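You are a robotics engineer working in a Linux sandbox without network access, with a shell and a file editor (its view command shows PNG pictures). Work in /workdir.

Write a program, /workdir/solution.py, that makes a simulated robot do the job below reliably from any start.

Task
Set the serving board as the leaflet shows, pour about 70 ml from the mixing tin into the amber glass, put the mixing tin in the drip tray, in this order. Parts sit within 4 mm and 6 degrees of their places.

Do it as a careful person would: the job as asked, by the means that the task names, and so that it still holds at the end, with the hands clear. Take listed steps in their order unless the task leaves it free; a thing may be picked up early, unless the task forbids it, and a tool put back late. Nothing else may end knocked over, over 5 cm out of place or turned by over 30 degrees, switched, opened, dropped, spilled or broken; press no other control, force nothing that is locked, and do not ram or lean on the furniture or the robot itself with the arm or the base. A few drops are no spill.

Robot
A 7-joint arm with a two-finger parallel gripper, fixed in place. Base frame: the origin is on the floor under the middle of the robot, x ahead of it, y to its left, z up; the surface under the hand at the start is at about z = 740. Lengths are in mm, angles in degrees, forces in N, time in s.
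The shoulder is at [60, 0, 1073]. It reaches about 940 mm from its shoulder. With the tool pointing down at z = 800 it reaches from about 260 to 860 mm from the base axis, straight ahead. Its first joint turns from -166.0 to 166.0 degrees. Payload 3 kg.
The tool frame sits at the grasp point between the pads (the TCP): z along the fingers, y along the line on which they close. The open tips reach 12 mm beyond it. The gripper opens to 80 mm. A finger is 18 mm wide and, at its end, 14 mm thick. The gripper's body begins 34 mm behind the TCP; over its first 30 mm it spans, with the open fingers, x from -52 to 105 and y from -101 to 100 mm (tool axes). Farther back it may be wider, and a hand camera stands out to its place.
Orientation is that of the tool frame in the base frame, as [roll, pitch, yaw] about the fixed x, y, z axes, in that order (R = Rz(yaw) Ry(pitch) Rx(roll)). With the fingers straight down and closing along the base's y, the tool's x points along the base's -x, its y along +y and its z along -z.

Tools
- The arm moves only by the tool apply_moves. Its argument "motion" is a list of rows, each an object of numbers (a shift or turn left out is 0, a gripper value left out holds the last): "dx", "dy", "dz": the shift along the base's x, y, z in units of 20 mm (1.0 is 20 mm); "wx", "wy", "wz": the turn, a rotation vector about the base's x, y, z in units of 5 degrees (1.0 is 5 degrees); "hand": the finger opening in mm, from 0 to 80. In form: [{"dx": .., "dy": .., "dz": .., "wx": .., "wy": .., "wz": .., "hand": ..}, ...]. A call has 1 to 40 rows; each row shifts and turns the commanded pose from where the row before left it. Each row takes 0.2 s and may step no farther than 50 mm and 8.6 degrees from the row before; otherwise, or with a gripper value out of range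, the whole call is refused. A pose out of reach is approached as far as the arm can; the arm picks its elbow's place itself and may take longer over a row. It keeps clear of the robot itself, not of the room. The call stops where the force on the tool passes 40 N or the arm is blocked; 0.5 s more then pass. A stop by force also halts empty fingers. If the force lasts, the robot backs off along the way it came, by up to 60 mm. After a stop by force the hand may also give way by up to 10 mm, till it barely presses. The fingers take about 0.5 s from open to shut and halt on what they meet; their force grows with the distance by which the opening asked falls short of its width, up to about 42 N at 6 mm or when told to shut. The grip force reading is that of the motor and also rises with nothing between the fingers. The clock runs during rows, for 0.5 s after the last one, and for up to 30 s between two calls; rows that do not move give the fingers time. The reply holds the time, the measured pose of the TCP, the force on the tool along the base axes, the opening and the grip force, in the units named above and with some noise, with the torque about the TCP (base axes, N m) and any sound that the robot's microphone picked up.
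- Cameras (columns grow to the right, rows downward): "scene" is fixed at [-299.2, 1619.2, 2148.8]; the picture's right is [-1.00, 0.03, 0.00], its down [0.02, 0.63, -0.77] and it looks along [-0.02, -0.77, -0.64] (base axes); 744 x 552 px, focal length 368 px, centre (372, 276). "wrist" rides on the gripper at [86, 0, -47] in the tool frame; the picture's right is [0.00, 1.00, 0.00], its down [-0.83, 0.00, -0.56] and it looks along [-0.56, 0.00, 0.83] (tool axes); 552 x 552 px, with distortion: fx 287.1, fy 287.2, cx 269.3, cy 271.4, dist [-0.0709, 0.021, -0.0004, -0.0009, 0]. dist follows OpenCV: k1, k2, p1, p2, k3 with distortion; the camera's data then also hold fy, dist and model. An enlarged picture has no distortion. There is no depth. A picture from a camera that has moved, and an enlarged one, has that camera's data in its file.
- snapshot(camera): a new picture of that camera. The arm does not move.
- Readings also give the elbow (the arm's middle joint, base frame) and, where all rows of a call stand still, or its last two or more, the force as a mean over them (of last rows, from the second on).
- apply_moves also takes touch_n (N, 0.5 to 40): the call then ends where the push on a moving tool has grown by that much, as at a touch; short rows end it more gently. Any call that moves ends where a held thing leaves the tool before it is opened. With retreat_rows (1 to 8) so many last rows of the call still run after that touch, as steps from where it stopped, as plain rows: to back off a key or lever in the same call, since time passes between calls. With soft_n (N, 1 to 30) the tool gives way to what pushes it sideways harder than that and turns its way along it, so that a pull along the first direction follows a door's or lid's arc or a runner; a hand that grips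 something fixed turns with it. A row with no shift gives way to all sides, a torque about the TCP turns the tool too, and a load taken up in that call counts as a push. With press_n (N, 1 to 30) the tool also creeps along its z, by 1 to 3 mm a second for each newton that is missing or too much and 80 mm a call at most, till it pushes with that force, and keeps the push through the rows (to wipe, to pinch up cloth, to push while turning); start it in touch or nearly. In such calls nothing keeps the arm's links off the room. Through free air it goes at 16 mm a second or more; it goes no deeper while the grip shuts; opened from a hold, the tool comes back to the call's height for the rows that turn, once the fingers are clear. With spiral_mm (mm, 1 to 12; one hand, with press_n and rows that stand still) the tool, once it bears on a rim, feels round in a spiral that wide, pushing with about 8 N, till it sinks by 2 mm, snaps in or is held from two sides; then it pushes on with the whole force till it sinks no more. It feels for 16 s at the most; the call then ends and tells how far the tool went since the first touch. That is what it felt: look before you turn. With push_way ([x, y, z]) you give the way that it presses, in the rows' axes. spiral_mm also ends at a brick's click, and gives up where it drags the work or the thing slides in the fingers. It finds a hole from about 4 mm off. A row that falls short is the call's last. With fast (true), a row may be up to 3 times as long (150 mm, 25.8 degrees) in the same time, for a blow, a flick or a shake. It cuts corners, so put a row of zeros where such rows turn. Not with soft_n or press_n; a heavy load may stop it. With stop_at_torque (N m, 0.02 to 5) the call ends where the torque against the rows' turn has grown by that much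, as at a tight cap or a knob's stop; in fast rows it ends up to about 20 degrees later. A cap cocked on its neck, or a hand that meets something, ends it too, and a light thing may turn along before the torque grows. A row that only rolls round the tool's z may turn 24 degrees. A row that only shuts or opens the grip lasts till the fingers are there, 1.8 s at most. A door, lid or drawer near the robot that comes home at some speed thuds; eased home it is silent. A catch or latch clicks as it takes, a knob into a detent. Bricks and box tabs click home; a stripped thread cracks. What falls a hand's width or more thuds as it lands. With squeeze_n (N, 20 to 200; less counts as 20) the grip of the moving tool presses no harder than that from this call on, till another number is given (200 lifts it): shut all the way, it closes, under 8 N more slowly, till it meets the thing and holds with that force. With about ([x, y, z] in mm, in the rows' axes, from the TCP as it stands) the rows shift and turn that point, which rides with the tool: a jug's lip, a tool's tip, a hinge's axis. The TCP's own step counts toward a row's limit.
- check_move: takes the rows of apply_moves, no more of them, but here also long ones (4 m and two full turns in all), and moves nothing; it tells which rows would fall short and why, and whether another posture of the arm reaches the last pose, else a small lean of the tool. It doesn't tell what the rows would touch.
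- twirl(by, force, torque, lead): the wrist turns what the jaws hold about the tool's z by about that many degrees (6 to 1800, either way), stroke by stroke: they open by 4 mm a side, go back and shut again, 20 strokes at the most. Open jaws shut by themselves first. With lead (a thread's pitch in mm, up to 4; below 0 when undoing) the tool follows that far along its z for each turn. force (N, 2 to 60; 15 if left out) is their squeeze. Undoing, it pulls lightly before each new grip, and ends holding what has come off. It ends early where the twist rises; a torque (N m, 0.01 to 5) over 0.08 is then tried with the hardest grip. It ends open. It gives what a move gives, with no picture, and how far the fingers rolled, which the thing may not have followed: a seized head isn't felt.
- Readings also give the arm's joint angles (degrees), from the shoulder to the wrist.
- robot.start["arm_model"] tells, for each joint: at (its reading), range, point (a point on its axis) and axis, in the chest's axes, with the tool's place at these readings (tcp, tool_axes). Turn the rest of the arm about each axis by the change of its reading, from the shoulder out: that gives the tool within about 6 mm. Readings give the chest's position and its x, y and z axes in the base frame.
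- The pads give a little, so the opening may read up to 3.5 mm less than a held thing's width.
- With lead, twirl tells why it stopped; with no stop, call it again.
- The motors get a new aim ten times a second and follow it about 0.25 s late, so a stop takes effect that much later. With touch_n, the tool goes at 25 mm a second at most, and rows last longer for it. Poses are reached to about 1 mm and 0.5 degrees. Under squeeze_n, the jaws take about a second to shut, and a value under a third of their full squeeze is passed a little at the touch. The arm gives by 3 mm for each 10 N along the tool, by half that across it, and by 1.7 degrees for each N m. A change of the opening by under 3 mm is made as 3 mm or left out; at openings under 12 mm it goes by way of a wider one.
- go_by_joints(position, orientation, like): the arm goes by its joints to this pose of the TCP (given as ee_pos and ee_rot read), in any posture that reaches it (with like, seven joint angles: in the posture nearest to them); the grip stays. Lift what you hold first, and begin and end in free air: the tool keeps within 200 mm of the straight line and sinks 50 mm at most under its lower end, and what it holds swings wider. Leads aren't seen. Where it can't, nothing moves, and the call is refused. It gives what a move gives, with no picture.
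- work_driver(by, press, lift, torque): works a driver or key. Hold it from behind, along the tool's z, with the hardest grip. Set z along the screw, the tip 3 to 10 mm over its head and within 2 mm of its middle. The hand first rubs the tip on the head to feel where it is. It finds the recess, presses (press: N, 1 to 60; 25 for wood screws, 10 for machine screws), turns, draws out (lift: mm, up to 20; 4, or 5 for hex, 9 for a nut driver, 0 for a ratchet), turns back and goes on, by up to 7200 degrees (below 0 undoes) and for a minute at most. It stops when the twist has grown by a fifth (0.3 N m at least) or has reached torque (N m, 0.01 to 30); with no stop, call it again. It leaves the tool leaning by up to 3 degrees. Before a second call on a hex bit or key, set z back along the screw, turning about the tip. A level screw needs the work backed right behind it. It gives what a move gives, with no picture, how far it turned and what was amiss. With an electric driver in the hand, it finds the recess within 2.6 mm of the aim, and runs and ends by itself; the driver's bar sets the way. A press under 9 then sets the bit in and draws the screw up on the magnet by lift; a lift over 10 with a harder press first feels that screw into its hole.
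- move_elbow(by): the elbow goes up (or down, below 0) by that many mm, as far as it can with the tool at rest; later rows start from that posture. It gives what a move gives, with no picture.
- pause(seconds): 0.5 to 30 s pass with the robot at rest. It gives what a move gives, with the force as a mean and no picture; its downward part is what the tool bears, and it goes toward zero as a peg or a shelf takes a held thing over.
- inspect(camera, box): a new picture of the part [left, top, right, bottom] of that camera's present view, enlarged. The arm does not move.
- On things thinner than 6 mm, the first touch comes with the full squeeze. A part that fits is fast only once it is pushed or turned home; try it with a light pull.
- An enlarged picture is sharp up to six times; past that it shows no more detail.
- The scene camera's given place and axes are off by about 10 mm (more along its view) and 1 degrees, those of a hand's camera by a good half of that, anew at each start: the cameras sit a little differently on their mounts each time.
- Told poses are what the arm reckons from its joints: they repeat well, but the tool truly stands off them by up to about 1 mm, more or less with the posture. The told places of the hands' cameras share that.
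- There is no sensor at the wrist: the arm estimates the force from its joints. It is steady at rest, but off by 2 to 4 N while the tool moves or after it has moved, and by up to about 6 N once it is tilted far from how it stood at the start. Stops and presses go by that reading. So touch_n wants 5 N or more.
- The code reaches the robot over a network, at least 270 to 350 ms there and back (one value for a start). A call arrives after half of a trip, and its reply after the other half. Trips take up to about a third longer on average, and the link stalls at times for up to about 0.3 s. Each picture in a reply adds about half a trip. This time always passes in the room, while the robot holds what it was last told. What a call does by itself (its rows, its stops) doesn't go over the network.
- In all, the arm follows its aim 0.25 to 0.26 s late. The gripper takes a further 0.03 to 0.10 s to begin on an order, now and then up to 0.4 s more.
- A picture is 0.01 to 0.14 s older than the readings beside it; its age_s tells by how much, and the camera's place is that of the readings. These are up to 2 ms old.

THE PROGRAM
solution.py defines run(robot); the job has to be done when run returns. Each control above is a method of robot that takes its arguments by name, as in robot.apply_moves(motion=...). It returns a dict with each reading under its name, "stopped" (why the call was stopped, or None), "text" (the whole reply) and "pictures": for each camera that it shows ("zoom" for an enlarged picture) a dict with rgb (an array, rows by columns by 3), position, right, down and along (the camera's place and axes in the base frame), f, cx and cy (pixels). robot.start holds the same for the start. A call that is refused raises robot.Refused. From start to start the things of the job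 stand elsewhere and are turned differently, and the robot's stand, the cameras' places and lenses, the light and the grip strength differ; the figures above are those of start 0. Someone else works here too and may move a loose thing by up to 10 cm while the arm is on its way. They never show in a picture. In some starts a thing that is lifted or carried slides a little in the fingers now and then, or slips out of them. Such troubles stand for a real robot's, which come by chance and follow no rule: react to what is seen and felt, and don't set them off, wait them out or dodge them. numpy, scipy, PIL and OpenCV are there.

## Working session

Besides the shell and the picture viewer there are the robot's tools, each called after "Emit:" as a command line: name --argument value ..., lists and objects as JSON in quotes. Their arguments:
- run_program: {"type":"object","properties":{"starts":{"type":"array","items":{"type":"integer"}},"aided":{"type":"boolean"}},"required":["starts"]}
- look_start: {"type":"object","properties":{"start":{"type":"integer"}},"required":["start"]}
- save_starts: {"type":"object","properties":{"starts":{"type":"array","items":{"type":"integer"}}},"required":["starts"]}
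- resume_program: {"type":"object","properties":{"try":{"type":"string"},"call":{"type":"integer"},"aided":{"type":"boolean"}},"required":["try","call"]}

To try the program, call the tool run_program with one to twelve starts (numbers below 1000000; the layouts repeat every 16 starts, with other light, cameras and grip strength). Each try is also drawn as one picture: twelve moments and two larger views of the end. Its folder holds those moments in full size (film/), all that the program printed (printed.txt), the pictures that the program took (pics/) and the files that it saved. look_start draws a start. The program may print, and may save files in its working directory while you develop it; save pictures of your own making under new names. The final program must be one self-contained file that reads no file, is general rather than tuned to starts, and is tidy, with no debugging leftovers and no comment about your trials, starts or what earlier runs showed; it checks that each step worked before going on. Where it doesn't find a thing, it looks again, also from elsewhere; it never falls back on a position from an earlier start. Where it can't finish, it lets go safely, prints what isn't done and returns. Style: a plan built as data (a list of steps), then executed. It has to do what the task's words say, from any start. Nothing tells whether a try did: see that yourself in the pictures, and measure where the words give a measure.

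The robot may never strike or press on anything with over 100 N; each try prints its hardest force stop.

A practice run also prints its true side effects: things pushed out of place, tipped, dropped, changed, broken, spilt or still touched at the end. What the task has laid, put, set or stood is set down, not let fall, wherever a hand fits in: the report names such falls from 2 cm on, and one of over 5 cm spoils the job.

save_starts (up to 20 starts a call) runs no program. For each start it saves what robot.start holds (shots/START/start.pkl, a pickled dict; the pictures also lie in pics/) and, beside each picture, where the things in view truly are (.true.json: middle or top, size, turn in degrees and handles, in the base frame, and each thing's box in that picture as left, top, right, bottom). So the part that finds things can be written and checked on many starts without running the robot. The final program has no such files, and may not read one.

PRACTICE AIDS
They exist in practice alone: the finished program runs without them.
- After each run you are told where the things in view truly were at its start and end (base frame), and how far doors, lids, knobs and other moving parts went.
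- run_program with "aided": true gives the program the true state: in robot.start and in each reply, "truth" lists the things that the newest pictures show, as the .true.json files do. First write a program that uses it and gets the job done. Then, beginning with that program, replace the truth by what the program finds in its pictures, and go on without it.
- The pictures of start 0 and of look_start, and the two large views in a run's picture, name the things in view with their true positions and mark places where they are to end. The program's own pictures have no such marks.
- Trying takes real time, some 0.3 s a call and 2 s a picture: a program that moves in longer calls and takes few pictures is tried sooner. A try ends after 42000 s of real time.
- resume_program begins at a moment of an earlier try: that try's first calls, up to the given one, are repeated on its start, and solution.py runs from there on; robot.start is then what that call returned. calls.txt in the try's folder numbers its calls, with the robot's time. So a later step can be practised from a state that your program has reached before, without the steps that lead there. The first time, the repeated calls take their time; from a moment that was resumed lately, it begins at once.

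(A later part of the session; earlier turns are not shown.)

```bash
cd /workdir && cat src/55_liquid.py src/60_scene.py
```

```text
# ---------------------------------------------------------------------------------------------
# The liquid in the tin
# ---------------------------------------------------------------------------------------------

def tin_bore(depth):
    return TIN_BORE + (TIN_FOOT_BORE - TIN_BORE) * depth / TIN_DEPTH


def volume_below(depth):
    top, foot = tin_bore(depth), TIN_FOOT_BORE
    return np.pi / 3 * (TIN_DEPTH - depth) * (top * top + top * foot + foot * foot) / 1000


def volume_kept(tilt):
    """What the tin can hold when it is tilted this far."""
    depths = np.linspace(0, TIN_DEPTH, 400)
    radii = tin_bore(depths)
    chord = np.clip((TIN_BORE - depths / np.tan(np.radians(tilt))) / radii, -1, 1)
    areas = radii ** 2 * (np.arccos(chord) - chord * np.sqrt(1 - chord ** 2))
    return areas.mean() * TIN_DEPTH / 1000


def tilt_keeping(volume):
    return brentq(lambda tilt: volume_kept(tilt) - np.clip(volume, 2.0, 225.0), 1.0, 90.0)


def volume_seen(view, tin):
    """What the tin holds, from the size of the liquid's surface as seen through the mouth."""
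    tin = refine([view], KINDS["mixing tin"], tin.row, (1.0, 0.5, 0.25), rise=True, turn=False)
    yellow = cv2.GaussianBlur(view.logs[..., :2].mean(2) - view.logs[..., 2], (0, 0), 1.0)
    depths, aside, scores = np.arange(20.0, TIN_DEPTH, 0.5), np.arange(-5.0, 5.1, 0.5), []
    offsets, ring = spread(np.zeros(5), aside, aside, 0, 0, 0)[:, None, :3], circle(1.0, count=48)
    for depth in depths:
        points = tin.points([0, 0, -depth]) + offsets + tin_bore(depth) * ring[:, :3]
        share = (tin.top[2] - view.eye[2]) / (points[..., 2:] - view.eye[2])
        at_mouth = view.eye + share * (points - view.eye) - tin.top
        edge, shown = view.edge_along(points, ring[:, 3:6], 0.35)
        shown = shown * (np.linalg.norm(at_mouth, axis=-1) < TIN_BORE - 0.7)
        inside, outside = (view.sample(yellow, view.pixels(points + way * ring[:, :3]))
                           for way in (-0.6, 0.6))
        found = ((edge + np.clip((inside - outside) / 0.3, 0, 0.5)) * shown).sum(1)
        scores.append((found / (0.7 * shown.sum(1) + 0.3 * len(ring))).max())
    if max(scores) < 0.65:
        raise Missing("the level in the tin cannot be seen")
    return volume_below(depths[np.argmax(scores)])


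# ---------------------------------------------------------------------------------------------
# Keeping track of the table
# ---------------------------------------------------------------------------------------------

# Places of the camera round the board: outward, leftward, turn and lean of the hand.
SURVEY = ((40, 230, 90, 10), (-150, 240, 125, 15), (-180, 0, 180, 5), (-20, 0, 180, 20),
          (-150, -240, 235, 15), (40, -230, 270, 10), (110, 0, 350, 30))
SWEEPS = ((-20.0, 25.0, 70.0), (95.0, 48.0, 2.0, -45.0, -90.0, -135.0))
FLOORS = {"board": BOARD_HEIGHT, "drip tray": TRAY_FLOOR, "ice tray": TRAY_FLOOR}
LOOSE = ("soda glass", "amber glass", "mixing tin", "lime", "strainer", "strainer rest")
CLOSE, HELD, ICE_BLOCKS = (1.0, 0.5), 0.42, 6


@dataclass
class Hold:
    """How a thing sits in the hand: the hand's lean when the thing is upright, and the way from
    the TCP to the thing's top then (ahead, left, up). In a makeshift hold, which only serves to
    shift the thing, it is turned and tilted by `lie` at that lean."""
    name: str
    lean: float
    offset: np.ndarray
    lie: tuple = (0.0, 0.0)

    @property
    def makeshift(self):
        return any(self.lie)

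    @property
    def sideways(self):
        return self.lean > 58

    def frame(self, axes):
        """The thing's axes as columns, for the given axes of the tool."""
        return axes @ tool_axes(0.0, self.lean).T

    def pose_for(self, top, heading, tilt=0.0, roll=0.0):
        pose = Pose(top, heading, self.lean - tilt, roll)
        return pose.shifted(-self.frame(pose.axes) @ self.offset)

    @property
    def load(self):
        body = Thing(self.offset, *self.lie).points(kind_of(self.name).body)
        return body @ tool_axes(0.0, self.lean)


class Scene:
    """What stands where, kept up to date by looking."""

    def __init__(self, arm):
        self.arm, self.lens = arm, arm.robot.start["pictures"]["wrist"]
        self.mount, self.sweep_views, self.surveys, self.fresh = np.zeros(6), [], 0, False
        self.things, self.hold, self.placed, self.doubts = {}, None, {}, []
        self.ice_in, self.clutter, self.table = {}, None, None

    def __getitem__(self, name):
        if name not in self.things:
            raise Missing(f"the {name} has not been found")
        return self.things[name]

    @property
    def ice_left(self):
        return ICE_BLOCKS - sum(self.ice_in.values())

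    def held(self):
        point, axes = self.arm.measured()
        frame = self.hold.frame(axes)
        ahead, _, up = turned(*self.hold.lie) @ frame.T
        top, tilt = point + frame @ self.hold.offset, np.degrees(np.arccos(min(up[2], 1)))
        return Thing(top, azimuth_of(ahead)) if tilt < 3 else Thing(top, azimuth_of(up), tilt)

    def floor(self, middle, radius, pitch=3.0):
        """Points that a thing may rest on."""
        points = table_points(middle, radius, pitch)
        for name in FLOORS.keys() & self.things.keys():
            points[self.within(name, points), 2] += FLOORS[name]
        for at, _ in RECESSES.values():
            off = (points - self["board"].points([*at, 0]))[:, :2]
            points[np.hypot(*off.T) < 6, 2] -= RECESS_DEPTH
        return points

    def within(self, name, points):
        local = (points - self[name].top) @ turned(self[name].yaw, 0.0).T
        return (abs(local) < KINDS[name].body.max(0))[..., :2].all(-1)

    def hull(self, name):
        return self[name].points(kind_of(name).body)

    def room(self, *without):
        """The height map of all but the named things."""
        room = copy.copy(self.clutter)
        for name in self.things.keys() - without:
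            body = self.hull(name)
            room.build(room.covered(body), np.ceil(body[:, 2].max() / 2) * 2)
        return room

    def free_spots(self, name):
        """Places on the table for a thing, so far from its edge that it would not topple off."""
        room = self.room(name)
        inland = room.distance_to(~self.table) > max(45.0, 0.65 * kind_of(name).height)
        free = inland & (room.distance_to(room.heights > 0) > 45)
        return room.points()[::12, ::12][free[::12, ::12]]

    def picture(self, at=None, size=None, of_held=False):
        """A new picture; enlarged to span `size` round the point `at`, if that is given."""
        point, axes = self.arm.measured()
        hiding = [point + body @ axes.T for body in hand_bodies(self.arm.opening)]
        if self.hold and not of_held:
            hiding.append(point + self.hold.load @ axes.T)
        if at is None:
            reply = self.arm.robot.snapshot(camera="wrist")
            return View(reply["pictures"]["wrist"], hiding, self.mount)
        x, y, z = ((at - point) @ axes - CAMERA_AT) @ CAMERA_AXES
        scale, whole = self.lens["f"] / max(z, 20.0), len(self.lens["rgb"])
        half = np.clip(scale * size / 2, whole / 12, whole / 2)
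        middle = np.clip(np.array([self.lens["cx"] + scale * x, self.lens["cy"] + scale * y]),
                         half, whole - half)
        box = [int(value) for value in (*(middle - half), *(middle + half))]
        reply = self.arm.robot.inspect(camera="wrist", box=box)
        return View(reply["pictures"]["zoom"], hiding, self.mount)

    def sweep(self):
        """Looks round for the board."""
        linkage, boards = self.arm.linkage, []
        for bearings in SWEEPS:
            here = linkage.bearing(self.arm.point)
            for bearing in min(bearings, bearings[::-1], key=lambda way: abs(way[0] - here)):
                point = at_height(linkage.shoulder + 420 * level(bearing), 1230.0)
                self.arm.travel(Pose(point, bearing + 180, 5.0))
                view, floor = self.picture(), table_points(linkage.shoulder, 950.0, 4.0)
                shown = view.sample(view.clear, view.pixels(floor)) > 0
                boards.append(find_board([view], floor[shown]))
                self.sweep_views.append(view)
            best = max(boards, key=lambda board: board.score)
            if best.score > 0.65:
                return best
        raise Missing("the board is nowhere to be seen")

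    def survey(self):
        """Looks at the table from all sides, each time from other places, and finds everything."""
        linkage, views, closer = self.arm.linkage, [], []
        on_board = [self.hull(name) for name in self.placed]
        ice_tray = self.things.get("ice tray") if self.ice_left else None
        yaws = {name: self.things[name].yaw for name in self.ice_in.keys() & self.things.keys()}
        board = self.things.pop("board", None) or self.sweep()
        bearing = linkage.bearing(board.top)
        middle = linkage.at_reach(board.top, min(620.0, apart(board.top, linkage.shoulder)))
        middle += min(self.surveys, 1) * 40 * level(bearing + 140 * self.surveys)
        self.surveys += 1
        for outward, leftward, turn, lean in SURVEY:
            eye = middle + outward * level(bearing) + leftward * level(bearing + 90)
            pose = Pose(at_height(eye, 1200.0), bearing + turn, lean)
            pose = pose.shifted(-pose.axes @ CAMERA_AT)
            if linkage.ease([pose]) > 2:
                self.arm.travel(pose)
                views.append(self.picture())
                if ice_tray:
                    closer.append(self.picture(ice_tray.top, 440.0))
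        if not self.mount.any():
            self.mount = fit_mount(views)
        for view in views + self.sweep_views:
            view.remount(self.mount)
        self.refind_board([view.hidden_by(view.hiding + on_board) for view in views], board)
        self.identify(views, closer)
        for name in yaws.keys() & self.things.keys():
            self[name].yaw = yaws[name]
        self.map_clutter(views + self.sweep_views)
        self.sweep_views, self.fresh = [], True

    def refind_board(self, views, board):
        board = max(find_board(views, table_points(board.top, 250.0)),
                    refine(views, KINDS["board"], board.row), key=lambda thing: thing.score)
        if board.score < (0.65 if self.placed else 0.85):
            raise Missing("the board is not where it seemed to be")
        self.things = {"board": board}

    def identify(self, views, closer):
        board = self["board"]
        for name in ("drip tray", "ice tray"):
            found = candidates(views, KINDS[name], table_points(board.top, 480.0))[0]
            if found.score > 0.75:
                self.things[name] = found
        for name, step in self.placed.items():
            self.things[name] = step.goal(self)
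        floor = self.floor(board.top, 480.0)
        claims = [(name, thing) for name in LOOSE if name not in self.placed
                  for thing in candidates(views, KINDS[name], floor, 6) if thing.score > 0.7]
        if self.ice_left:
            radius = min(190.0 + 120 * len(self.doubts), 430.0)
            floor = self.floor(self["ice tray"].top, radius, 3.5)
            blocks = candidates(closer or views, KINDS["ice block"], floor, 20)
            claims += [(f"ice block {number}", block) for block in blocks if block.score > 0.42
                       for number in range(self.ice_left)]
        for name, thing in sorted(claims, key=self.merit, reverse=True):
            if name not in self.things and not self.overlaps(name, thing):
                self.things[name] = thing

    def merit(self, claim):
        """A find counts for less where a close look has failed, and the strainer's plain rest
        for less than the strainer, whose rim it passes for."""
        name, thing = claim
        failed = sum(kind is kind_of(name) and apart(top, thing.top) < 15
                     for kind, top in self.doubts)
        return thing.score - 0.2 * failed - 0.07 * (name == "strainer rest")

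    def overlaps(self, name, thing):
        kind = kind_of(name)
        return any(apart(kind.middle(thing), kind_of(other).middle(self[other]))
                   < 0.7 * (kind.radius + kind_of(other).radius)
                   for other in self.things.keys() - FLOORS.keys())

    def map_clutter(self, views):
        """Maps what else hides the table. The wider a thing is, the taller it is taken to be, and
        what hides the table's far edge is taken to go on behind it."""
        clutter = self.clutter = HeightMap(self["board"].top)
        floor = clutter.points()
        likes, clears = np.swapaxes([view.like(floor, TABLE_HUE) for view in views], 0, 1)
        bare = cv2.GaussianBlur((likes * clears).sum(0) / (clears.sum(0) + 0.1), (0, 0), 1.2)
        _, regions, sizes, _ = cv2.connectedComponentsWithStats((bare > 0.5).astype(np.uint8))
        top = floor[regions == 1 + sizes[1:, cv2.CC_STAT_AREA].argmax()]
        self.table = clutter.covered(top)
        behind = clutter.covered(np.vstack([top, 3 * top])) & ~self.table
        hidden = self.table & (bare < 0.22) & (clutter.distance_to(self.room().heights > 0) > 10)
        hidden |= behind & (clutter.distance_to(clutter.distance_to(~hidden) > 14) < 160)
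        inside = clutter.distance_to(~hidden)
        for width, margin, height in ((6.0, 6.0, 36.0), (36.0, 60.0, 80.0), (60.0, 10.0, 170.0)):
            clutter.build(clutter.distance_to(inside > width) <= margin, TABLE + height)

    def examine(self, name):
        """Looks closely for a loose thing at and about its place."""
        kind, thought = kind_of(name), self[name]
        view = self.picture(thought.top, 125.0)
        found = candidates([view], kind, self.floor(kind.middle(thought), 26.0, 1.5), 3, CLOSE)[0]
        if found.score < kind.sure:
            self.doubts.append((kind, thought.top))
            raise Missing(f"the {name} is not where it was")
        self.things[name] = found
        return found

    def past_others(self, name, view):
        """The view of a board or tray, less what other things hide of it."""
        others = self.things.keys() - FLOORS.keys() if name in FLOORS else ()
        return view.hidden_by(view.hiding + [self.hull(other) for other in others])

    def shown(self, name, view):
        """The share of a thing's lines that the view shows."""
        points = self[name].points(np.vstack(kind_of(name).lines)[:, :3])
        return view.sample(self.past_others(name, view).clear, view.pixels(points)).mean()

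    def confirm(self, name, view, rise=False):
        """Makes sure that a thing is within a few mm of its place, and tells just where."""
        kind, view = kind_of(name), self.past_others(name, view)
        found = refine([view], kind, self[name].row, (2.0, *CLOSE), rise)
        if found.score < kind.sure - 0.2:
            raise Missing(f"the {name} is not where it should be")
        return found

    def look_into(self, name, glass):
        """A close view into a glass, and the point of its axis that is level with the ice's top."""
        depth = GLASS_HEIGHT - GLASS_FLOOR - self.ice_in[name] * ICE
        view, kind = self.picture(glass.top - depth / 3 * UP, 100.0, of_held=True), KINDS[name]
        poses = spread(glass.row, *[np.arange(-5.0, 5.1, 0.5)] * 2, 0, 0, 0)
        rim = refine([view], kind, poses[kind.line_score([view], poses, 0.5).argmax()], (0.5,))
        return view, rim.top - depth * UP

    def top_block(self, name):
        """The top ice block in a standing glass, with its place given from the glass's axis."""
        (view, middle), aside = self.look_into(name, self[name]), np.arange(-9.5, 9.6, 0.5)
        poses = spread(Thing(middle).row, aside, aside, 0, np.arange(-45.0, 45.0, 2.0), 0)
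        scores = ICE_FROM_ABOVE.line_score([view], poses, 0.4)
        poses, scores = (values[np.argsort(-scores)[:3000]] for values in (poses, scores))
        scores = scores + 0.5 * KINDS["ice block"].line_score([view], poses, 0.4)
        best = poses[scores.argmax()]
        return Thing(best[:3] - middle, best[3], score=float(scores.max()))

    def ice_ahead(self):
        """How far a square stack of ice lies off the held glass's axis, toward the camera."""
        view, middle = self.look_into(self.hold.name, self.held())
        return ICE / 2 - ice_reach(view, middle, self.arm.pose.heading + 180)

    def check_neighbours(self):
        """Makes sure that the tall things under the hand have not been moved."""
        if self.fresh:
            self.fresh = False
            return
        view = self.picture()
        for name in self.things.keys() - self.placed.keys():
            kind, thing = kind_of(name), self[name]
            near = kind.height > 100 and apart(thing.top, self.arm.point) < 260
            if (near and self.shown(name, view) > 0.8
                    and refine([view], kind, thing.row).score < 0.7):
                raise Missing(f"the {name} seems to have been moved")

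    def check_hold(self):
        """Sees whether the held thing has rolled, slid or swung, which takes ever plainer signs.
        Tells whether it was seen at all."""
        hold, (point, axes) = self.hold, self.arm.measured()
        view, kind = self.picture(self.held().top, 130.0, of_held=True), kind_of(hold.name)
        kind = replace(kind, lines=kind.lines + kind.lifted)

        def best(blur, start, ahead, up, swing):
            changes = spread(start, ahead, 0, up, swing, 0)
            frames = axes @ tool_axes(0.0, hold.lean + changes[:, 3]).transpose(0, 2, 1)
            tops = point + np.einsum("nij,nj->ni", frames, hold.offset + changes[:, :3])
            tilts = np.degrees(np.arccos(np.minimum(frames[:, 2, 2], 1)))
            scores = kind.line_score([view], np.c_[tops, azimuth_of(frames[..., 2]), tilts], blur)
            scores -= 0.02 * abs(changes[:, 3]) + 0.025 * np.minimum(abs(changes[:, 2]), 3)
            return scores.max(), changes[scores.argmax()]

        still, nearby = np.zeros(5), np.arange(-1.0, 1.1, 0.25)
        starts = (still, best(0.5, still, 5 * nearby, 2 * nearby, 0)[1],
                  best(1.0, still, range(-6, 7), range(-30, 5), range(-12, 13, 2))[1])
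        stayed, *others = (best(0.5, start, nearby, nearby, nearby) for start in starts)
        score, change = max(others, key=lambda found: found[0])
        if score > max(stayed[0] + 0.08, HELD):
            hold.offset, hold.lean = hold.offset + change[:3], hold.lean + change[3]
        return max(stayed[0], score) > HELD
```

```bash
cd /workdir && sed -n 1,300p src/70_skills.py
```

```text
# ---------------------------------------------------------------------------------------------
# Taking, setting down and pouring
# ---------------------------------------------------------------------------------------------

@dataclass(frozen=True)
class Grip:
    """The openings on the way to a thing, asked for on it and read on it, how far below its top
    the pads reach, and how far past its place it may be pushed when it is set down."""
    wide: float
    shut: float
    width: float
    reach: float
    push: float = 3.0


GRIPS = {"soda glass": Grip(78.0, 0.0, 57.5, 32.0), "amber glass": Grip(78.0, 0.0, 57.5, 32.0),
         "mixing tin": Grip(78.0, 0.0, 53.3, 32.0), "strainer": Grip(76.0, 0.0, 58.0, 12.5),
         "ice block": Grip(44.0, 0.0, 28.1, 18.0), "lime": Grip(68.0, 50.7, 49.8, 9.5, 0.0)}
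LEANS, SLANTS = np.arange(-30.0, 41.0, 10.0), np.arange(-36.0, 37.0, 8.0)
SIDE_LEAN, SIDE_OFFSET, SIDE_APPROACH = 70.0, (4.0, 0.0, 55.0), 30.0
SIDE_TURNS = (-120.0, -105.0, -90.0, -75.0, -60.0, -45.0, 70.0, 85.0, 100.0, 115.0, 130.0)
UNFIT = -7.0
CARRY, GENTLY = dict(speed=200.0, spin=40.0), dict(speed=120.0, spin=25.0)
# A glass is rocked by this angle. Ice that is askew by no more than the second angle comes square,
# and lies this far from the middle.
ROCKING, ROCKED_SQUARE, AT_WALL = 25.0, 22.0, 8.2
# Ice begins to slide at a stop from about this many mm a row, and each mm of its way takes so many
# more.
SLIDE_STRIDE, STRIDE_PER_MM, LONGEST_STRIDE = 29.0, 1.4, 48.0
ICE_SLACK, ICE_TWIST, ICE_ROUNDS = 2.8, 4.5, 4
# The lip stays this far short of the strainer's middle, the tin this far over its rim, and this
# much liquid stays in the tin over what a level surface at the lip would leave.
LIP_SHORT, LIP_GAP, CLING = 9.0, 6.0, 17.0


def grip_of(name):
    return GRIPS[name.rstrip(" 0123456789")]


def pad_drop(lean):
    """How far the lowest corner of a pad lies under the TCP."""
    return TIP * np.cos(np.radians(lean)) + PAD_HALF_WIDTH * abs(np.sin(np.radians(lean)))


def stand_off(pose):
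    """From where the hand comes to a grip at this pose, once it is down at its height."""
    return pose.shifted(-SIDE_APPROACH * (pose.lean > 58) * level(pose.heading))


class Pouring:
    """The tin's poses over the strainer's mouth, as low as the tin and the hand can go."""
    ROLLS = np.arange(1.0, 91.0, 3.0)

    def __init__(self, hold, mouth):
        self.hold, self.mouth, needs = hold, mouth, []
        skin = np.vstack([hold.load, HAND_SKIN, finger_skin(2 * TIN)])
        for pose in (self.lip_at_mouth(0.0, roll) for roll in self.ROLLS):
            x, y, z = (pose.point + skin @ pose.axes.T - mouth).T
            beside = np.maximum(np.hypot(x, y) - STRAINER - 3, 0)
            needs.append((LIP_GAP - beside ** 3 / 3 - z).max())
        self.lifts = (needs - 2.5 * abs(self.ROLLS - self.ROLLS[:, None])).max(1)

    def lip_at_mouth(self, heading, roll):
        pose = self.hold.pose_for(self.mouth, heading, roll=roll)
        way = np.copysign(90 - SKEW, -roll)
        lip = self.hold.frame(pose.axes) @ (TIN * level(way))
        return pose.shifted(-LIP_SHORT * level(heading + way) - lip)

    def pose(self, heading, roll):
        lift = np.interp(abs(roll), self.ROLLS, self.lifts)
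        return self.lip_at_mouth(heading, roll).shifted(lift * UP)


class Planner:
    """Chooses holds and poses that the arm reaches with ease and that leave the hand room."""

    def __init__(self, scene):
        self.scene, self.linkage, self.tried = scene, scene.arm.linkage, []

    def turn(self, pose):
        return wrap(pose.heading - self.linkage.bearing(pose.point))

    def top_holds(self, name):
        """Holds from above, as deep as the pads may reach and the gripper's body allows."""
        radians = np.radians(LEANS)
        room = (28 - kind_of(name).radius * abs(np.sin(radians))) / np.cos(radians)
        depths = np.minimum(grip_of(name).reach - pad_drop(LEANS), room)
        return [Hold(name, lean, depth * UP) for lean, depth in zip(LEANS, depths)]

    def poses(self, hold, thing):
        """The poses in which the hand has this hold on the thing where it is."""
        if hold.makeshift:
            return [hold.pose_for(thing.top, thing.yaw - hold.lie[0])]
        if thing.tilt:
            return [hold.pose_for(thing.top, thing.yaw, thing.tilt),
                    hold.pose_for(thing.top, thing.yaw + 180, -thing.tilt)]
        square = kind_of(hold.name).period or hold.name in self.scene.ice_in
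        headings = thing.yaw + np.arange(0.0, 360.0, 90.0 if square else 15.0)
        if hold.sideways:
            headings = self.linkage.bearing(thing.top) + np.array(SIDE_TURNS)
        return [hold.pose_for(thing.top, heading) for heading in headings]

    def rate(self, name, groups, *without):
        """Rates groups of poses, all of one size. A glass with ice is best held so that the
        camera sees into it."""
        poses, room = sum(groups, []), self.scene.room(name, *without)
        rating = rate_poses(self.linkage, room, poses, grip_of(name).wide)
        if poses[0].lean > 58:
            behind = [stand_off(pose) for pose in poses]
            rating = np.minimum(rating, rate_poses(self.linkage, room, behind, grip_of(name).wide))
        elif name in self.scene.ice_in:
            rating = np.minimum(rating, [20 if p.lean > 35 else p.lean / 10 - 3 for p in poses])
        else:
            rating -= [0.05 * abs(p.lean - 10) + 2 * (p.lean < -5) - 0.003 * abs(self.turn(p))
                       for p in poses]
        return (rating - self.worn(poses)).reshape(len(groups), -1)

    def worn(self, poses):
        """What poses lose for being like those that have been tried in this step."""
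        return [3.0 * sum(apart(p.point, old.point) < 20 and abs(wrap(p.heading - old.heading)) < 40
                          for old in self.tried) for p in poses]

    def under(self, thing):
        """The trays that the thing is in."""
        return [tray for tray in FLOORS.keys() & self.scene.things.keys() - {"board"}
                if self.scene.within(tray, thing.top)]

    def top_grip(self, name, goal, onto=None, *without):
        """The rating, hold and pose of the grip from above that suits the goal too."""
        holds = self.top_holds(name)
        picks = [self.poses(hold, self.scene[name]) for hold in holds]
        picking = self.rate(name, picks, *self.under(self.scene[name]), *without)
        putting = self.rate(name, [self.poses(hold, goal) for hold in holds], onto, *without)
        rating = np.minimum(picking.max(1), putting.max(1))
        best = rating.argmax()
        return rating[best], holds[best], picks[best][picking[best].argmax()]

    def makeshift_grip(self, name, *without):
        """The rating, hold and pose of the best grip at a slant, for a block or a toppled thing."""
        thing = self.scene[name]
        ways = list(itertools.product(range(0, 360, 180 if thing.tilt else 90), SLANTS, LEANS))
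        holds = [Hold(name, lean, 4 * UP + 6 * bool(thing.tilt) * level(side + slant),
                      (side + slant, thing.tilt)) for side, slant, lean in ways]
        picks = [self.poses(hold, thing) for hold in holds]
        rating = self.rate(name, picks, *self.under(thing), *without)[:, 0]
        best = np.argmax(rating - [0.15 * abs(slant) for _, slant, _ in ways])
        return rating[best], holds[best], picks[best][0]

    def best_grip(self, step, *without):
        """The best grip on any thing that would do for the step; a makeshift one only at need."""
        scene, goal = self.scene, step.goal(self.scene)
        names = [name for name in scene.things if name.rstrip(" 0123456789") == step.name]
        plans = [self.top_grip(name, goal, step.onto, *without) for name in names or [step.name]]
        if all(rating < 0 for rating, *_ in plans):
            others = [self.makeshift_grip(name, *without) for name in names
                      if scene[name].tilt or kind_of(name).period]
            plans += [(min(rating - 2, 0), hold, pose) for rating, hold, pose in others]
        return max(plans, key=lambda plan: plan[0])

    def roomy(self, name, places):
        """Those of the places at which the thing could be taken well."""
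        groups = [[pose for hold in self.top_holds(name)[::2] for pose in self.poses(hold, place)]
                  for place in places]
        return [place for place, rating in zip(places, self.rate(name, groups)) if rating.max() > 8]

    def put_down(self, goals, *onto):
        """The rating, goal and pose that are best for the thing in the hand."""
        hold, here = self.scene.hold, self.scene.arm.pose
        groups = [self.poses(hold, goal) for goal in goals]
        rating = self.rate(hold.name, groups, *onto)
        if hold.sideways:
            rating[:, np.sign(SIDE_TURNS) != np.sign(self.turn(here))] = -np.inf
        liking = rating - 0.5 * np.sqrt(np.arange(len(goals)))[:, None]
        row, column = np.unravel_index(liking.argmax(), rating.shape)
        return rating[row, column], goals[row], groups[row][column]

    def pours(self, hold):
        """For each way that the hand may point: the rating, heading and side of the best pour."""
        scene = self.scene
        mouth, room = scene["strainer"].top, scene.room(hold.name, "amber glass", "strainer")
        ways = list(itertools.product(np.arange(-130.0, 131.0, 10.0), (-1, 1)))
        bearing, rolls = self.linkage.bearing(mouth), (1.0, 25.0, 45.0, 56.0, 66.0, 76.0, 86.0)
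        pouring = Pouring(hold, mouth)
        poses = [pouring.pose(bearing + turn, side * roll) for turn, side in ways for roll in rolls]
        ratings = rate_poses(self.linkage, room, poses, 2 * TIN, hold.load, scene.room(hold.name))
        ratings = ratings.reshape(-1, len(rolls)).min(1)
        return {way: max((rating, bearing + turn, side)
                         for rating, (turn, side) in zip(ratings, ways) if turn * way > 0)
                for way in (-1, 1)}

    def side_grip(self, places):
        """The rating, place and pose that are best for taking the tin from the side to pour."""
        hold = Hold("mixing tin", SIDE_LEAN, np.array(SIDE_OFFSET))
        groups, pours = [self.poses(hold, place) for place in places], self.pours(hold)
        rating = self.rate(hold.name, groups)
        pours = [pours[np.sign(turn)][0] for turn in SIDE_TURNS]
        rating = np.minimum(rating, pours - np.array([self.worn(g) for g in groups])) + rating / 100
        row, column = np.unravel_index(rating.argmax(), rating.shape)
        return rating[row, column], places[row], hold, groups[row][column]


class Worker:
    """Carries out the steps, and checks each part of them."""

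    def __init__(self, robot):
        self.arm = Arm(robot)
        self.scene = Scene(self.arm)
        self.planner = Planner(self.scene)
        self.origin, self.first_volume, self.homes = None, None, {}

    def pace(self):
        hold = self.scene.hold
        return GENTLY if hold and hold.name in ("mixing tin", *self.scene.ice_in) else CARRY

    def come_over(self, pose):
        self.planner.tried.append(pose)
        self.arm.travel(pose.raised_to(TRAVEL_HEIGHT), **self.pace())
        self.scene.check_neighbours()

    def rise(self):
        pose = self.arm.pose
        if not self.scene.hold and pose.point[2] < TABLE + TIN_HEIGHT:
            pose = stand_off(pose)
        self.arm.move(pose, pose.raised_to(max(TRAVEL_HEIGHT, pose.point[2])), **self.pace())

    def holds_on(self):
        """Whether the thing is still in the hand. A soft thing cannot be felt there."""
        grip = grip_of(self.scene.hold.name)
        return self.scene.check_hold() if grip.shut else self.arm.opening > 0.7 * grip.width

    def see_hold(self):
        """Notes how the thing sits in the hand. Ice only has to be there, as it is let fall."""
        name = self.scene.hold.name
        if not self.holds_on():
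            raise Trouble(f"the {name} has left the hand")
        if not (grip_of(name).shut or name.startswith("ice") or self.scene.hold.makeshift):
            self.scene.check_hold()

    def let_go(self):
        scene, name = self.scene, self.scene.hold.name
        scene.things[name], scene.hold = scene.held(), None
        self.arm.grip(grip_of(name).wide)

    def take(self, hold, planned):
        """Looks closely at a thing, grips it, lifts it a little and makes sure of the hold."""
        arm, scene, name, grip = self.arm, self.scene, hold.name, grip_of(hold.name)
        thought, hover = scene[name], stand_off(planned)
        peak = scene.hull(name)[:, 2].max()
        arm.grip(grip.wide)
        self.come_over(hover)
        arm.move(hover.raised_to(peak + max(45, 105 - (hover.axes @ CAMERA_AT)[2])))
        thing = scene.examine(name)
        period = 360.0 if thing.tilt else kind_of(name).period
        turn = wrap(thing.yaw - thought.yaw, period) if period else 0.0
        if apart(thing.top, thought.top) > 9 or abs(thing.tilt - thought.tilt) + abs(turn) > 12:
            raise Trouble(f"the {name} has shifted")
        pose = hold.pose_for(thing.top, planned.heading + turn, hold.lean - planned.lean)
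        arm.settle(stand_off(pose).raised_to(peak + 24))
        if apart(scene.confirm(name, scene.picture(thing.top, 100.0)).top, thing.top) > 5:
            raise Trouble(f"the {name} has shifted")
        if arm.feel_down(pose.point[2]) or (hold.sideways and arm.feel_to(pose)):
            raise Trouble(f"the hand met something on its way to the {name}")
        arm.settle(pose)
        (arm.pinch if grip.shut else arm.grip)(grip.shut)
        if abs(arm.opening - grip.width) > (12 if hold.makeshift else 3):
            arm.grip(grip.wide)
            raise Trouble(f"the fingers did not close well on the {name}")
        scene.hold, self.origin, depth = hold, scene.things.pop(name), hold.offset[2]
        hold.lean += pose_of(*arm.measured()).lean - pose.lean
        arm.move(pose.shifted(45 * UP), **GENTLY)
        self.see_hold()
        if depth - hold.offset[2] > 0.5 * grip.reach:
            arm.feel_down(pose.point[2])
            self.let_go()
            raise Trouble(f"the {name} has slid too far in the fingers")

    def lower(self, goal, heading):
        """Lowers the held thing till it bears, and lets go once it is down at the goal."""
        arm, scene, name = self.arm, self.scene, self.scene.hold.name
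        pose = scene.hold.pose_for(goal.top, heading)

        def short():
            return scene.held().top[2] - goal.top[2]

        arm.settle(pose.shifted(30 * UP))
        arm.feel_down(pose.point[2] - grip_of(name).push, step=2.5)
        if short() > 3:
            self.see_hold()
        if short() > 5 and name.endswith("glass"):
            arm.press_down(force=8.0, spiral=4.0)
        if short() > 5:
            raise Missing(f"the {name} does not go down to its place")
        self.let_go()
        scene[name].top[2] = goal.top[2]

    def spots(self, name, near):
        """Free places on the table for a thing, the nearest first."""
        spots = sorted(self.scene.free_spots(name), key=lambda spot: apart(spot, near))
```

```bash
cd /workdir && sed -n 301,600p src/70_skills.py; cat src/80_plan.py
```

```text
        if not spots:
            raise Trouble(f"there is no free place for the {name}")
        kind, hold = kind_of(name), self.scene.hold
        height, tilt = kind.toppled if hold and hold.lie[1] else (kind.height, 0.0)
        return [Thing(spot + height * UP, 50.0 * count, tilt) for count, spot in enumerate(spots)]

    def set_aside(self, places=None):
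        """Sets the held thing down by feel; at or near where it was, unless places are given."""
        arm, name, origin = self.arm, self.scene.hold.name, self.origin
        places = places or ([] if origin.tilt else [origin]) + self.spots(name, origin.top)
        rating, _, pose = self.planner.put_down(places[:160], *self.planner.under(places[0]))
        if rating < UNFIT:
            raise Trouble(f"the hand has no room to set the {name} down")
        arm.travel(pose.raised_to(TRAVEL_HEIGHT), **self.pace())
        arm.move(pose.shifted(35 * UP), **self.pace())
        arm.feel_down(pose.point[2] - 2 * grip_of(name).push, step=2.5)
        self.let_go()
        self.rise()

    def move_tin_clear(self, *busy):
        """Stands the tin where it is easy to take from the side, and far from the busy places."""
        spots = self.spots("mixing tin", self.scene["board"].top)[:240]
        for berth in (150.0, 120.0, 90.0, 0.0):
            far = [spot for spot in spots if all(apart(spot.top, at) >= berth for at in busy)]
            rating, place, *_ = self.planner.side_grip(far[::1 + len(far) // 80] or spots[-1:])
            if rating > 3:
                break
        self.take(*self.planner.top_grip("mixing tin", place)[1:])
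        self.set_aside([place])

    def shift(self, hold, pose):
        """Takes a thing as it can be taken, and lays it where there is room for a proper grip."""
        self.take(hold, pose)
        self.set_aside(self.planner.roomy(hold.name, self.spots(hold.name, self.origin.top)[:120]))

    def fetch(self, step):
        """Sees to it that the hand holds the step's thing in a way that suits its goal."""
        scene, planner, goal = self.scene, self.planner, step.goal(self.scene)
        if scene.hold:
            needed = 3 if scene.hold.sideways else UNFIT
            if (scene.hold.name.startswith(step.name) and not scene.hold.makeshift
                    and planner.put_down([goal], step.onto)[0] > needed):
                return
            self.set_aside()
        for _ in range(3):
            rating, hold, pose = planner.best_grip(step)
            if rating < 3 and planner.best_grip(step, "mixing tin")[0] > rating + 3:
                waiting = scene.things.keys() - scene.placed.keys() - {*FLOORS, "mixing tin"}
                self.move_tin_clear(goal.top, *(scene[name].top for name in waiting))
            elif rating < UNFIT:
                break
            elif hold.makeshift:
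                self.shift(hold, pose)
            else:
                return self.take(hold, pose)
        raise Missing(f"the hand has no room for the {step.name}")

    def aim(self, step):
        """Brings the held thing over its goal and looks at both. Gives the hand's heading."""
        scene, kind = self.scene, kind_of(step.name)
        _, goal, pose = self.planner.put_down([step.goal(scene)], step.onto)
        self.come_over(pose)
        self.arm.move(pose.shifted(160 * UP), **self.pace())
        self.see_hold()
        if scene.hold.sideways or step.name in scene.ice_in:
            return pose.heading
        view = scene.picture(goal.top - kind.height * UP, 2 * kind_of(step.onto).radius + 40)
        if scene.shown(step.onto, view) > 0.25:
            seen = scene.confirm(step.onto, view)
            if seen.score > kind_of(step.onto).sure:
                scene.things[step.onto] = seen
        return pose.heading

    def look_down_on(self, point, height=TRAVEL_HEIGHT):
        """Brings the camera straight above the point, with the hand turned little."""
        arm = self.arm
        poses = [Pose(at_height(point, height), arm.pose.heading + turn, lean)
                 for turn in sorted(range(-150, 181, 30), key=abs) for lean in (20.0, 34.0, 5.0)]
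        eye = CAMERA_AT + CAMERA_AXES @ self.scene.mount[:3]
        poses = [pose.shifted(-pose.axes @ eye * [1, 1, 0]) for pose in poses]
        rating = np.minimum(rate_poses(arm.linkage, self.scene.room(), poses, arm.opening), 9)
        pose = poses[np.argmax(rating - self.planner.worn(poses))]
        arm.travel(pose)
        self.planner.tried.append(pose)

    def put(self, step):
        scene = self.scene
        self.fetch(step)
        heading = self.aim(step)
        self.lower(step.goal(scene), heading)
        self.rise()
        self.look_down_on(scene[step.name].top)
        if step.onto in FLOORS:
            view = scene.picture(scene[step.onto].top, 2 * kind_of(step.onto).radius + 40)
            scene.things[step.onto] = scene.confirm(step.onto, view)
        view = scene.picture(scene[step.name].top, 110.0)
        seen, goal = scene.confirm(step.name, view, rise=True), step.goal(scene)
        scene.things[step.name] = scene.confirm(step.name, view)
        if apart(seen.top, goal.top) > step.slack or abs(seen.top[2] - goal.top[2]) > 7:
            raise Missing(f"the {step.name} stands off its place")
        scene.placed[step.name] = self.homes[step.name] = step

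    def drop(self, step):
        """Lets an ice block into a glass from just above the rim, as the fingers do not fit in."""
        arm, scene = self.arm, self.scene
        self.fetch(step)
        heading = self.aim(step)
        pose = scene.hold.pose_for(step.goal(scene).top, heading)
        pose = pose.raised_to(scene[step.onto].top[2] + pad_drop(pose.lean) + 2.5)
        arm.settle(pose.shifted(30 * UP))
        if arm.feel_down(pose.point[2]) and self.holds_on():
            raise Missing(f"the ice block does not pass the rim of the {step.onto}")
        arm.settle(pose)
        scene.hold = None
        scene.ice_in[step.onto] = scene.ice_in.get(step.onto, 0) + 1
        arm.grip(grip_of(step.name).wide)

    def rock(self, pose, times):
        """Rocks the held glass, which squares its ice and lines it up against the wall ahead."""
        self.arm.move(pose, **GENTLY)
        swings = ROCKING * np.sin(np.arange(1, 20 * times + 1) * np.pi / 10)
        self.arm.run([replace(pose, lean=pose.lean + swing) for swing in swings])
        self.see_hold()

    def jerk(self, pose, stride):
        """The held glass gathers speed and stops short, so that its ice slides on."""
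        way = stride * level(pose.heading)
        self.arm.move(pose.shifted(-1.5 * way), **GENTLY)
        self.arm.run([pose.shifted(share * way) for share in (-1.3, -0.9, -0.3, 0.5, 1.5)])

    def centre_ice(self):
        """Lines up the ice in the held glass, and slides it to and fro till it is in the middle."""
        arm, scene, linkage = self.arm, self.scene, self.arm.linkage
        here, least = arm.pose.raised_to(TRAVEL_HEIGHT), {-1: SLIDE_STRIDE, 1: SLIDE_STRIDE}
        point = linkage.at_reach(here.point, min(apart(here.point, linkage.shoulder), 600.0))
        heading = linkage.bearing(point) + np.copysign(90, self.planner.turn(here))
        pose = Pose(point, heading, scene.hold.lean)
        arm.travel(pose, **GENTLY)
        for times, allowed in ((7, 1.3), (2, 1.6), (1, 2.0)):
            self.rock(pose, times)
            ahead, bias = AT_WALL, scene.ice_ahead() - AT_WALL
            bias = np.clip(bias - np.clip(bias, -0.7, 0.7), -3.0, 3.0)
            for _ in range(7):
                way = -1 if ahead > 0 else 1
                self.jerk(pose, way * min(least[way] + STRIDE_PER_MM * abs(ahead), LONGEST_STRIDE))
                ahead = scene.ice_ahead() - bias
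                if abs(ahead) < allowed:
                    return
                least[way] -= 0.4 * STRIDE_PER_MM * way * ahead

    def right_ice(self, step):
        """Sees to it that the ice in a glass lies in its middle and square with the board.

        The hand takes the glass square with its ice, and sets it down square with the board.
        """
        scene, name, home = self.scene, step.onto, self.homes[step.onto]
        alike = scene.ice_in[name] == 1
        for rounds in range(ICE_ROUNDS + 1):
            if name not in scene.placed:
                self.put(home)
            self.look_down_on(scene[name].top, scene[name].top[2] + 45)
            block = scene.top_block(name)
            off, turn = np.linalg.norm(block.top), wrap(block.yaw - scene["board"].yaw, 90)
            centred = block.score > 0.75 and off < ICE_SLACK
            if centred and abs(turn) < ICE_TWIST:
                return
            if rounds < ICE_ROUNDS:
                alike = alike or (rounds > 0 and abs(turn) < 10)
                twist = turn if alike else turn - np.clip(turn, -ROCKED_SQUARE, ROCKED_SQUARE)
                scene[name].yaw = scene["board"].yaw + twist
                del scene.placed[name]
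                self.fetch(home)
                if not (alike and centred):
                    self.centre_ice()
        print(f"The ice in the {name} stays {off:.0f} mm and {turn:.0f} degrees off.")

    def take_tin_from_side(self):
        if self.scene.hold:
            self.set_aside()
        rating, _, hold, pose = self.planner.side_grip([self.scene["mixing tin"]])
        if rating < 7:
            self.move_tin_clear()
            rating, _, hold, pose = self.planner.side_grip([self.scene["mixing tin"]])
        if rating < 0:
            raise Missing("the hand has no room to pour with the mixing tin")
        self.take(hold, pose)

    def volume_in_tin(self):
        self.arm.wait(1.0)
        self.see_hold()
        tin = self.scene.held()
        return volume_seen(self.scene.picture(tin.top - 15 * UP, 90.0).hidden_by([]), tin)

    def tip(self, heading, side, volume, keep):
        """Rolls the tin over the strainer till it would keep that much, and back upright."""
        arm, scene = self.arm, self.scene
        first, last = tilt_keeping(volume) - 6, tilt_keeping(keep)

        def poses(tilts):
            pouring = Pouring(scene.hold, scene["strainer"].top)
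            return [pouring.pose(heading, side * max(tilt, 1e-3)) for tilt in tilts]

        def eased(start, end, rows):
            return start + (end - start) * (1 - np.cos(np.linspace(0, np.pi, rows + 1)[1:])) / 2

        arm.travel(poses([0.0])[0], **GENTLY)
        stopped = arm.follow(poses(eased(0.0, first, 16)))
        if not stopped and scene.check_hold():
            flow = np.linspace(first, last, 2 + int((last - first) / 1.2))
            stopped = arm.follow(poses([*flow, *[last] * 10, *eased(last, 0.0, 19)]))
        if abs(arm.pose.roll) > 1:
            arm.follow(poses(eased(abs(arm.pose.roll), 0.0, 19)))
            raise Trouble(f"the pour was broken off ({stopped or 'the tin is not seen well'})")

    def pour(self, step):
        scene = self.scene
        if not (scene.hold and scene.hold.sideways):
            self.take_tin_from_side()
        volume = self.volume_in_tin()
        self.first_volume = self.first_volume or volume
        wanted = max(self.first_volume - step.volume, 0.0)
        keep = wanted - CLING
        _, heading, side = self.planner.pours(scene.hold)[np.sign(self.planner.turn(self.arm.pose))]
        for _ in range(3):
            if volume < wanted + 4:
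                print(f"Poured {self.first_volume - volume:.0f} ml.")
                return
            self.tip(heading, side, volume, keep)
            volume = self.volume_in_tin()
            keep -= volume - wanted
        raise Trouble("too little comes out of the tin")

    def recover(self, survey):
        """Brings the hand back to a safe height, and looks at the table anew if that is asked."""
        arm, scene = self.arm, self.scene
        if scene.hold:
            arm.wait(0.6)
            if not self.holds_on():
                arm.grip(grip_of(scene.hold.name).wide)
                scene.things[scene.hold.name], scene.hold = self.origin, None
        self.rise()
        if survey:
            if scene.hold:
                self.set_aside()
            scene.survey()


# ---------------------------------------------------------------------------------------------
# The plan
# ---------------------------------------------------------------------------------------------

@dataclass(frozen=True)
class Step:
    """`skill` is done with the thing `name`, whose top is to end at `at` from the top of `onto`."""
    words: str
    skill: object
    name: str
    onto: str
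    at: tuple = (0.0, 0.0, 0.0)
    slack: float = 3.5
    volume: float = 0.0

    def goal(self, scene):
        return Thing(scene[self.onto].points(self.at), scene["board"].yaw)


def into_recess(name, recess):
    at = (*RECESSES[recess][0], KINDS[name].height - RECESS_DEPTH)
    return Step(f"the {name} in the {recess}", Worker.put, name, "board", at)


def ice_into(name):
    steps = []
    for count in (1, 2, 3):
        steps += [Step(f"ice block {count} into the {name}", Worker.drop, "ice block", name,
                       (0.0, 0.0, GRIPS["ice block"].reach + 2.5)),
                  Step(f"a square stack of {count} in the {name}", Worker.right_ice, "ice block",
                       name)]
    return steps


PLAN = [
    into_recess("soda glass", "end recess"),
    into_recess("amber glass", "middle recess"),
    *ice_into("amber glass"),
    *ice_into("soda glass"),
    into_recess("lime", "small recess"),
    Step("the strainer on the amber glass", Worker.put, "strainer", "amber glass",
         (0.0, 0.0, STRAINER_BAND)),
    Step("70 ml in the amber glass", Worker.pour, "mixing tin", "strainer", volume=70.0),
    Step("the mixing tin in the drip tray", Worker.put, "mixing tin", "drip tray",
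         (0.0, 0.0, TIN_HEIGHT + TRAY_FLOOR - DRIP_TRAY_HEIGHT), slack=15.0),
]
ATTEMPTS = 8


def carry_out(worker, step, refused):
    """Tries a step till it has worked. Tells whether it has."""
    worker.planner.tried.clear()
    troubled, unsure = False, not worker.scene.things
    for _ in range(ATTEMPTS):
        try:
            if troubled or unsure:
                worker.recover(unsure)
            unsure = False
            step.skill(worker, step)
            return True
        except (Trouble, refused) as trouble:
            print(f"Trouble with {step.words}: {trouble}.")
            troubled, unsure = True, unsure or isinstance(trouble, Missing)
    return False


def run(robot):
    worker = Worker(robot)
    for count, step in enumerate(PLAN):
        if not carry_out(worker, step, robot.Refused):
            try:
                worker.recover(False)
                if worker.scene.hold:
                    worker.set_aside()
            except (Trouble, robot.Refused) as trouble:
                print(f"Trouble with letting go: {trouble}.")
            print("Not done: " + "; ".join(step.words for step in PLAN[count:]) + ".")
            return
        print(f"Done: {step.words}.")
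```

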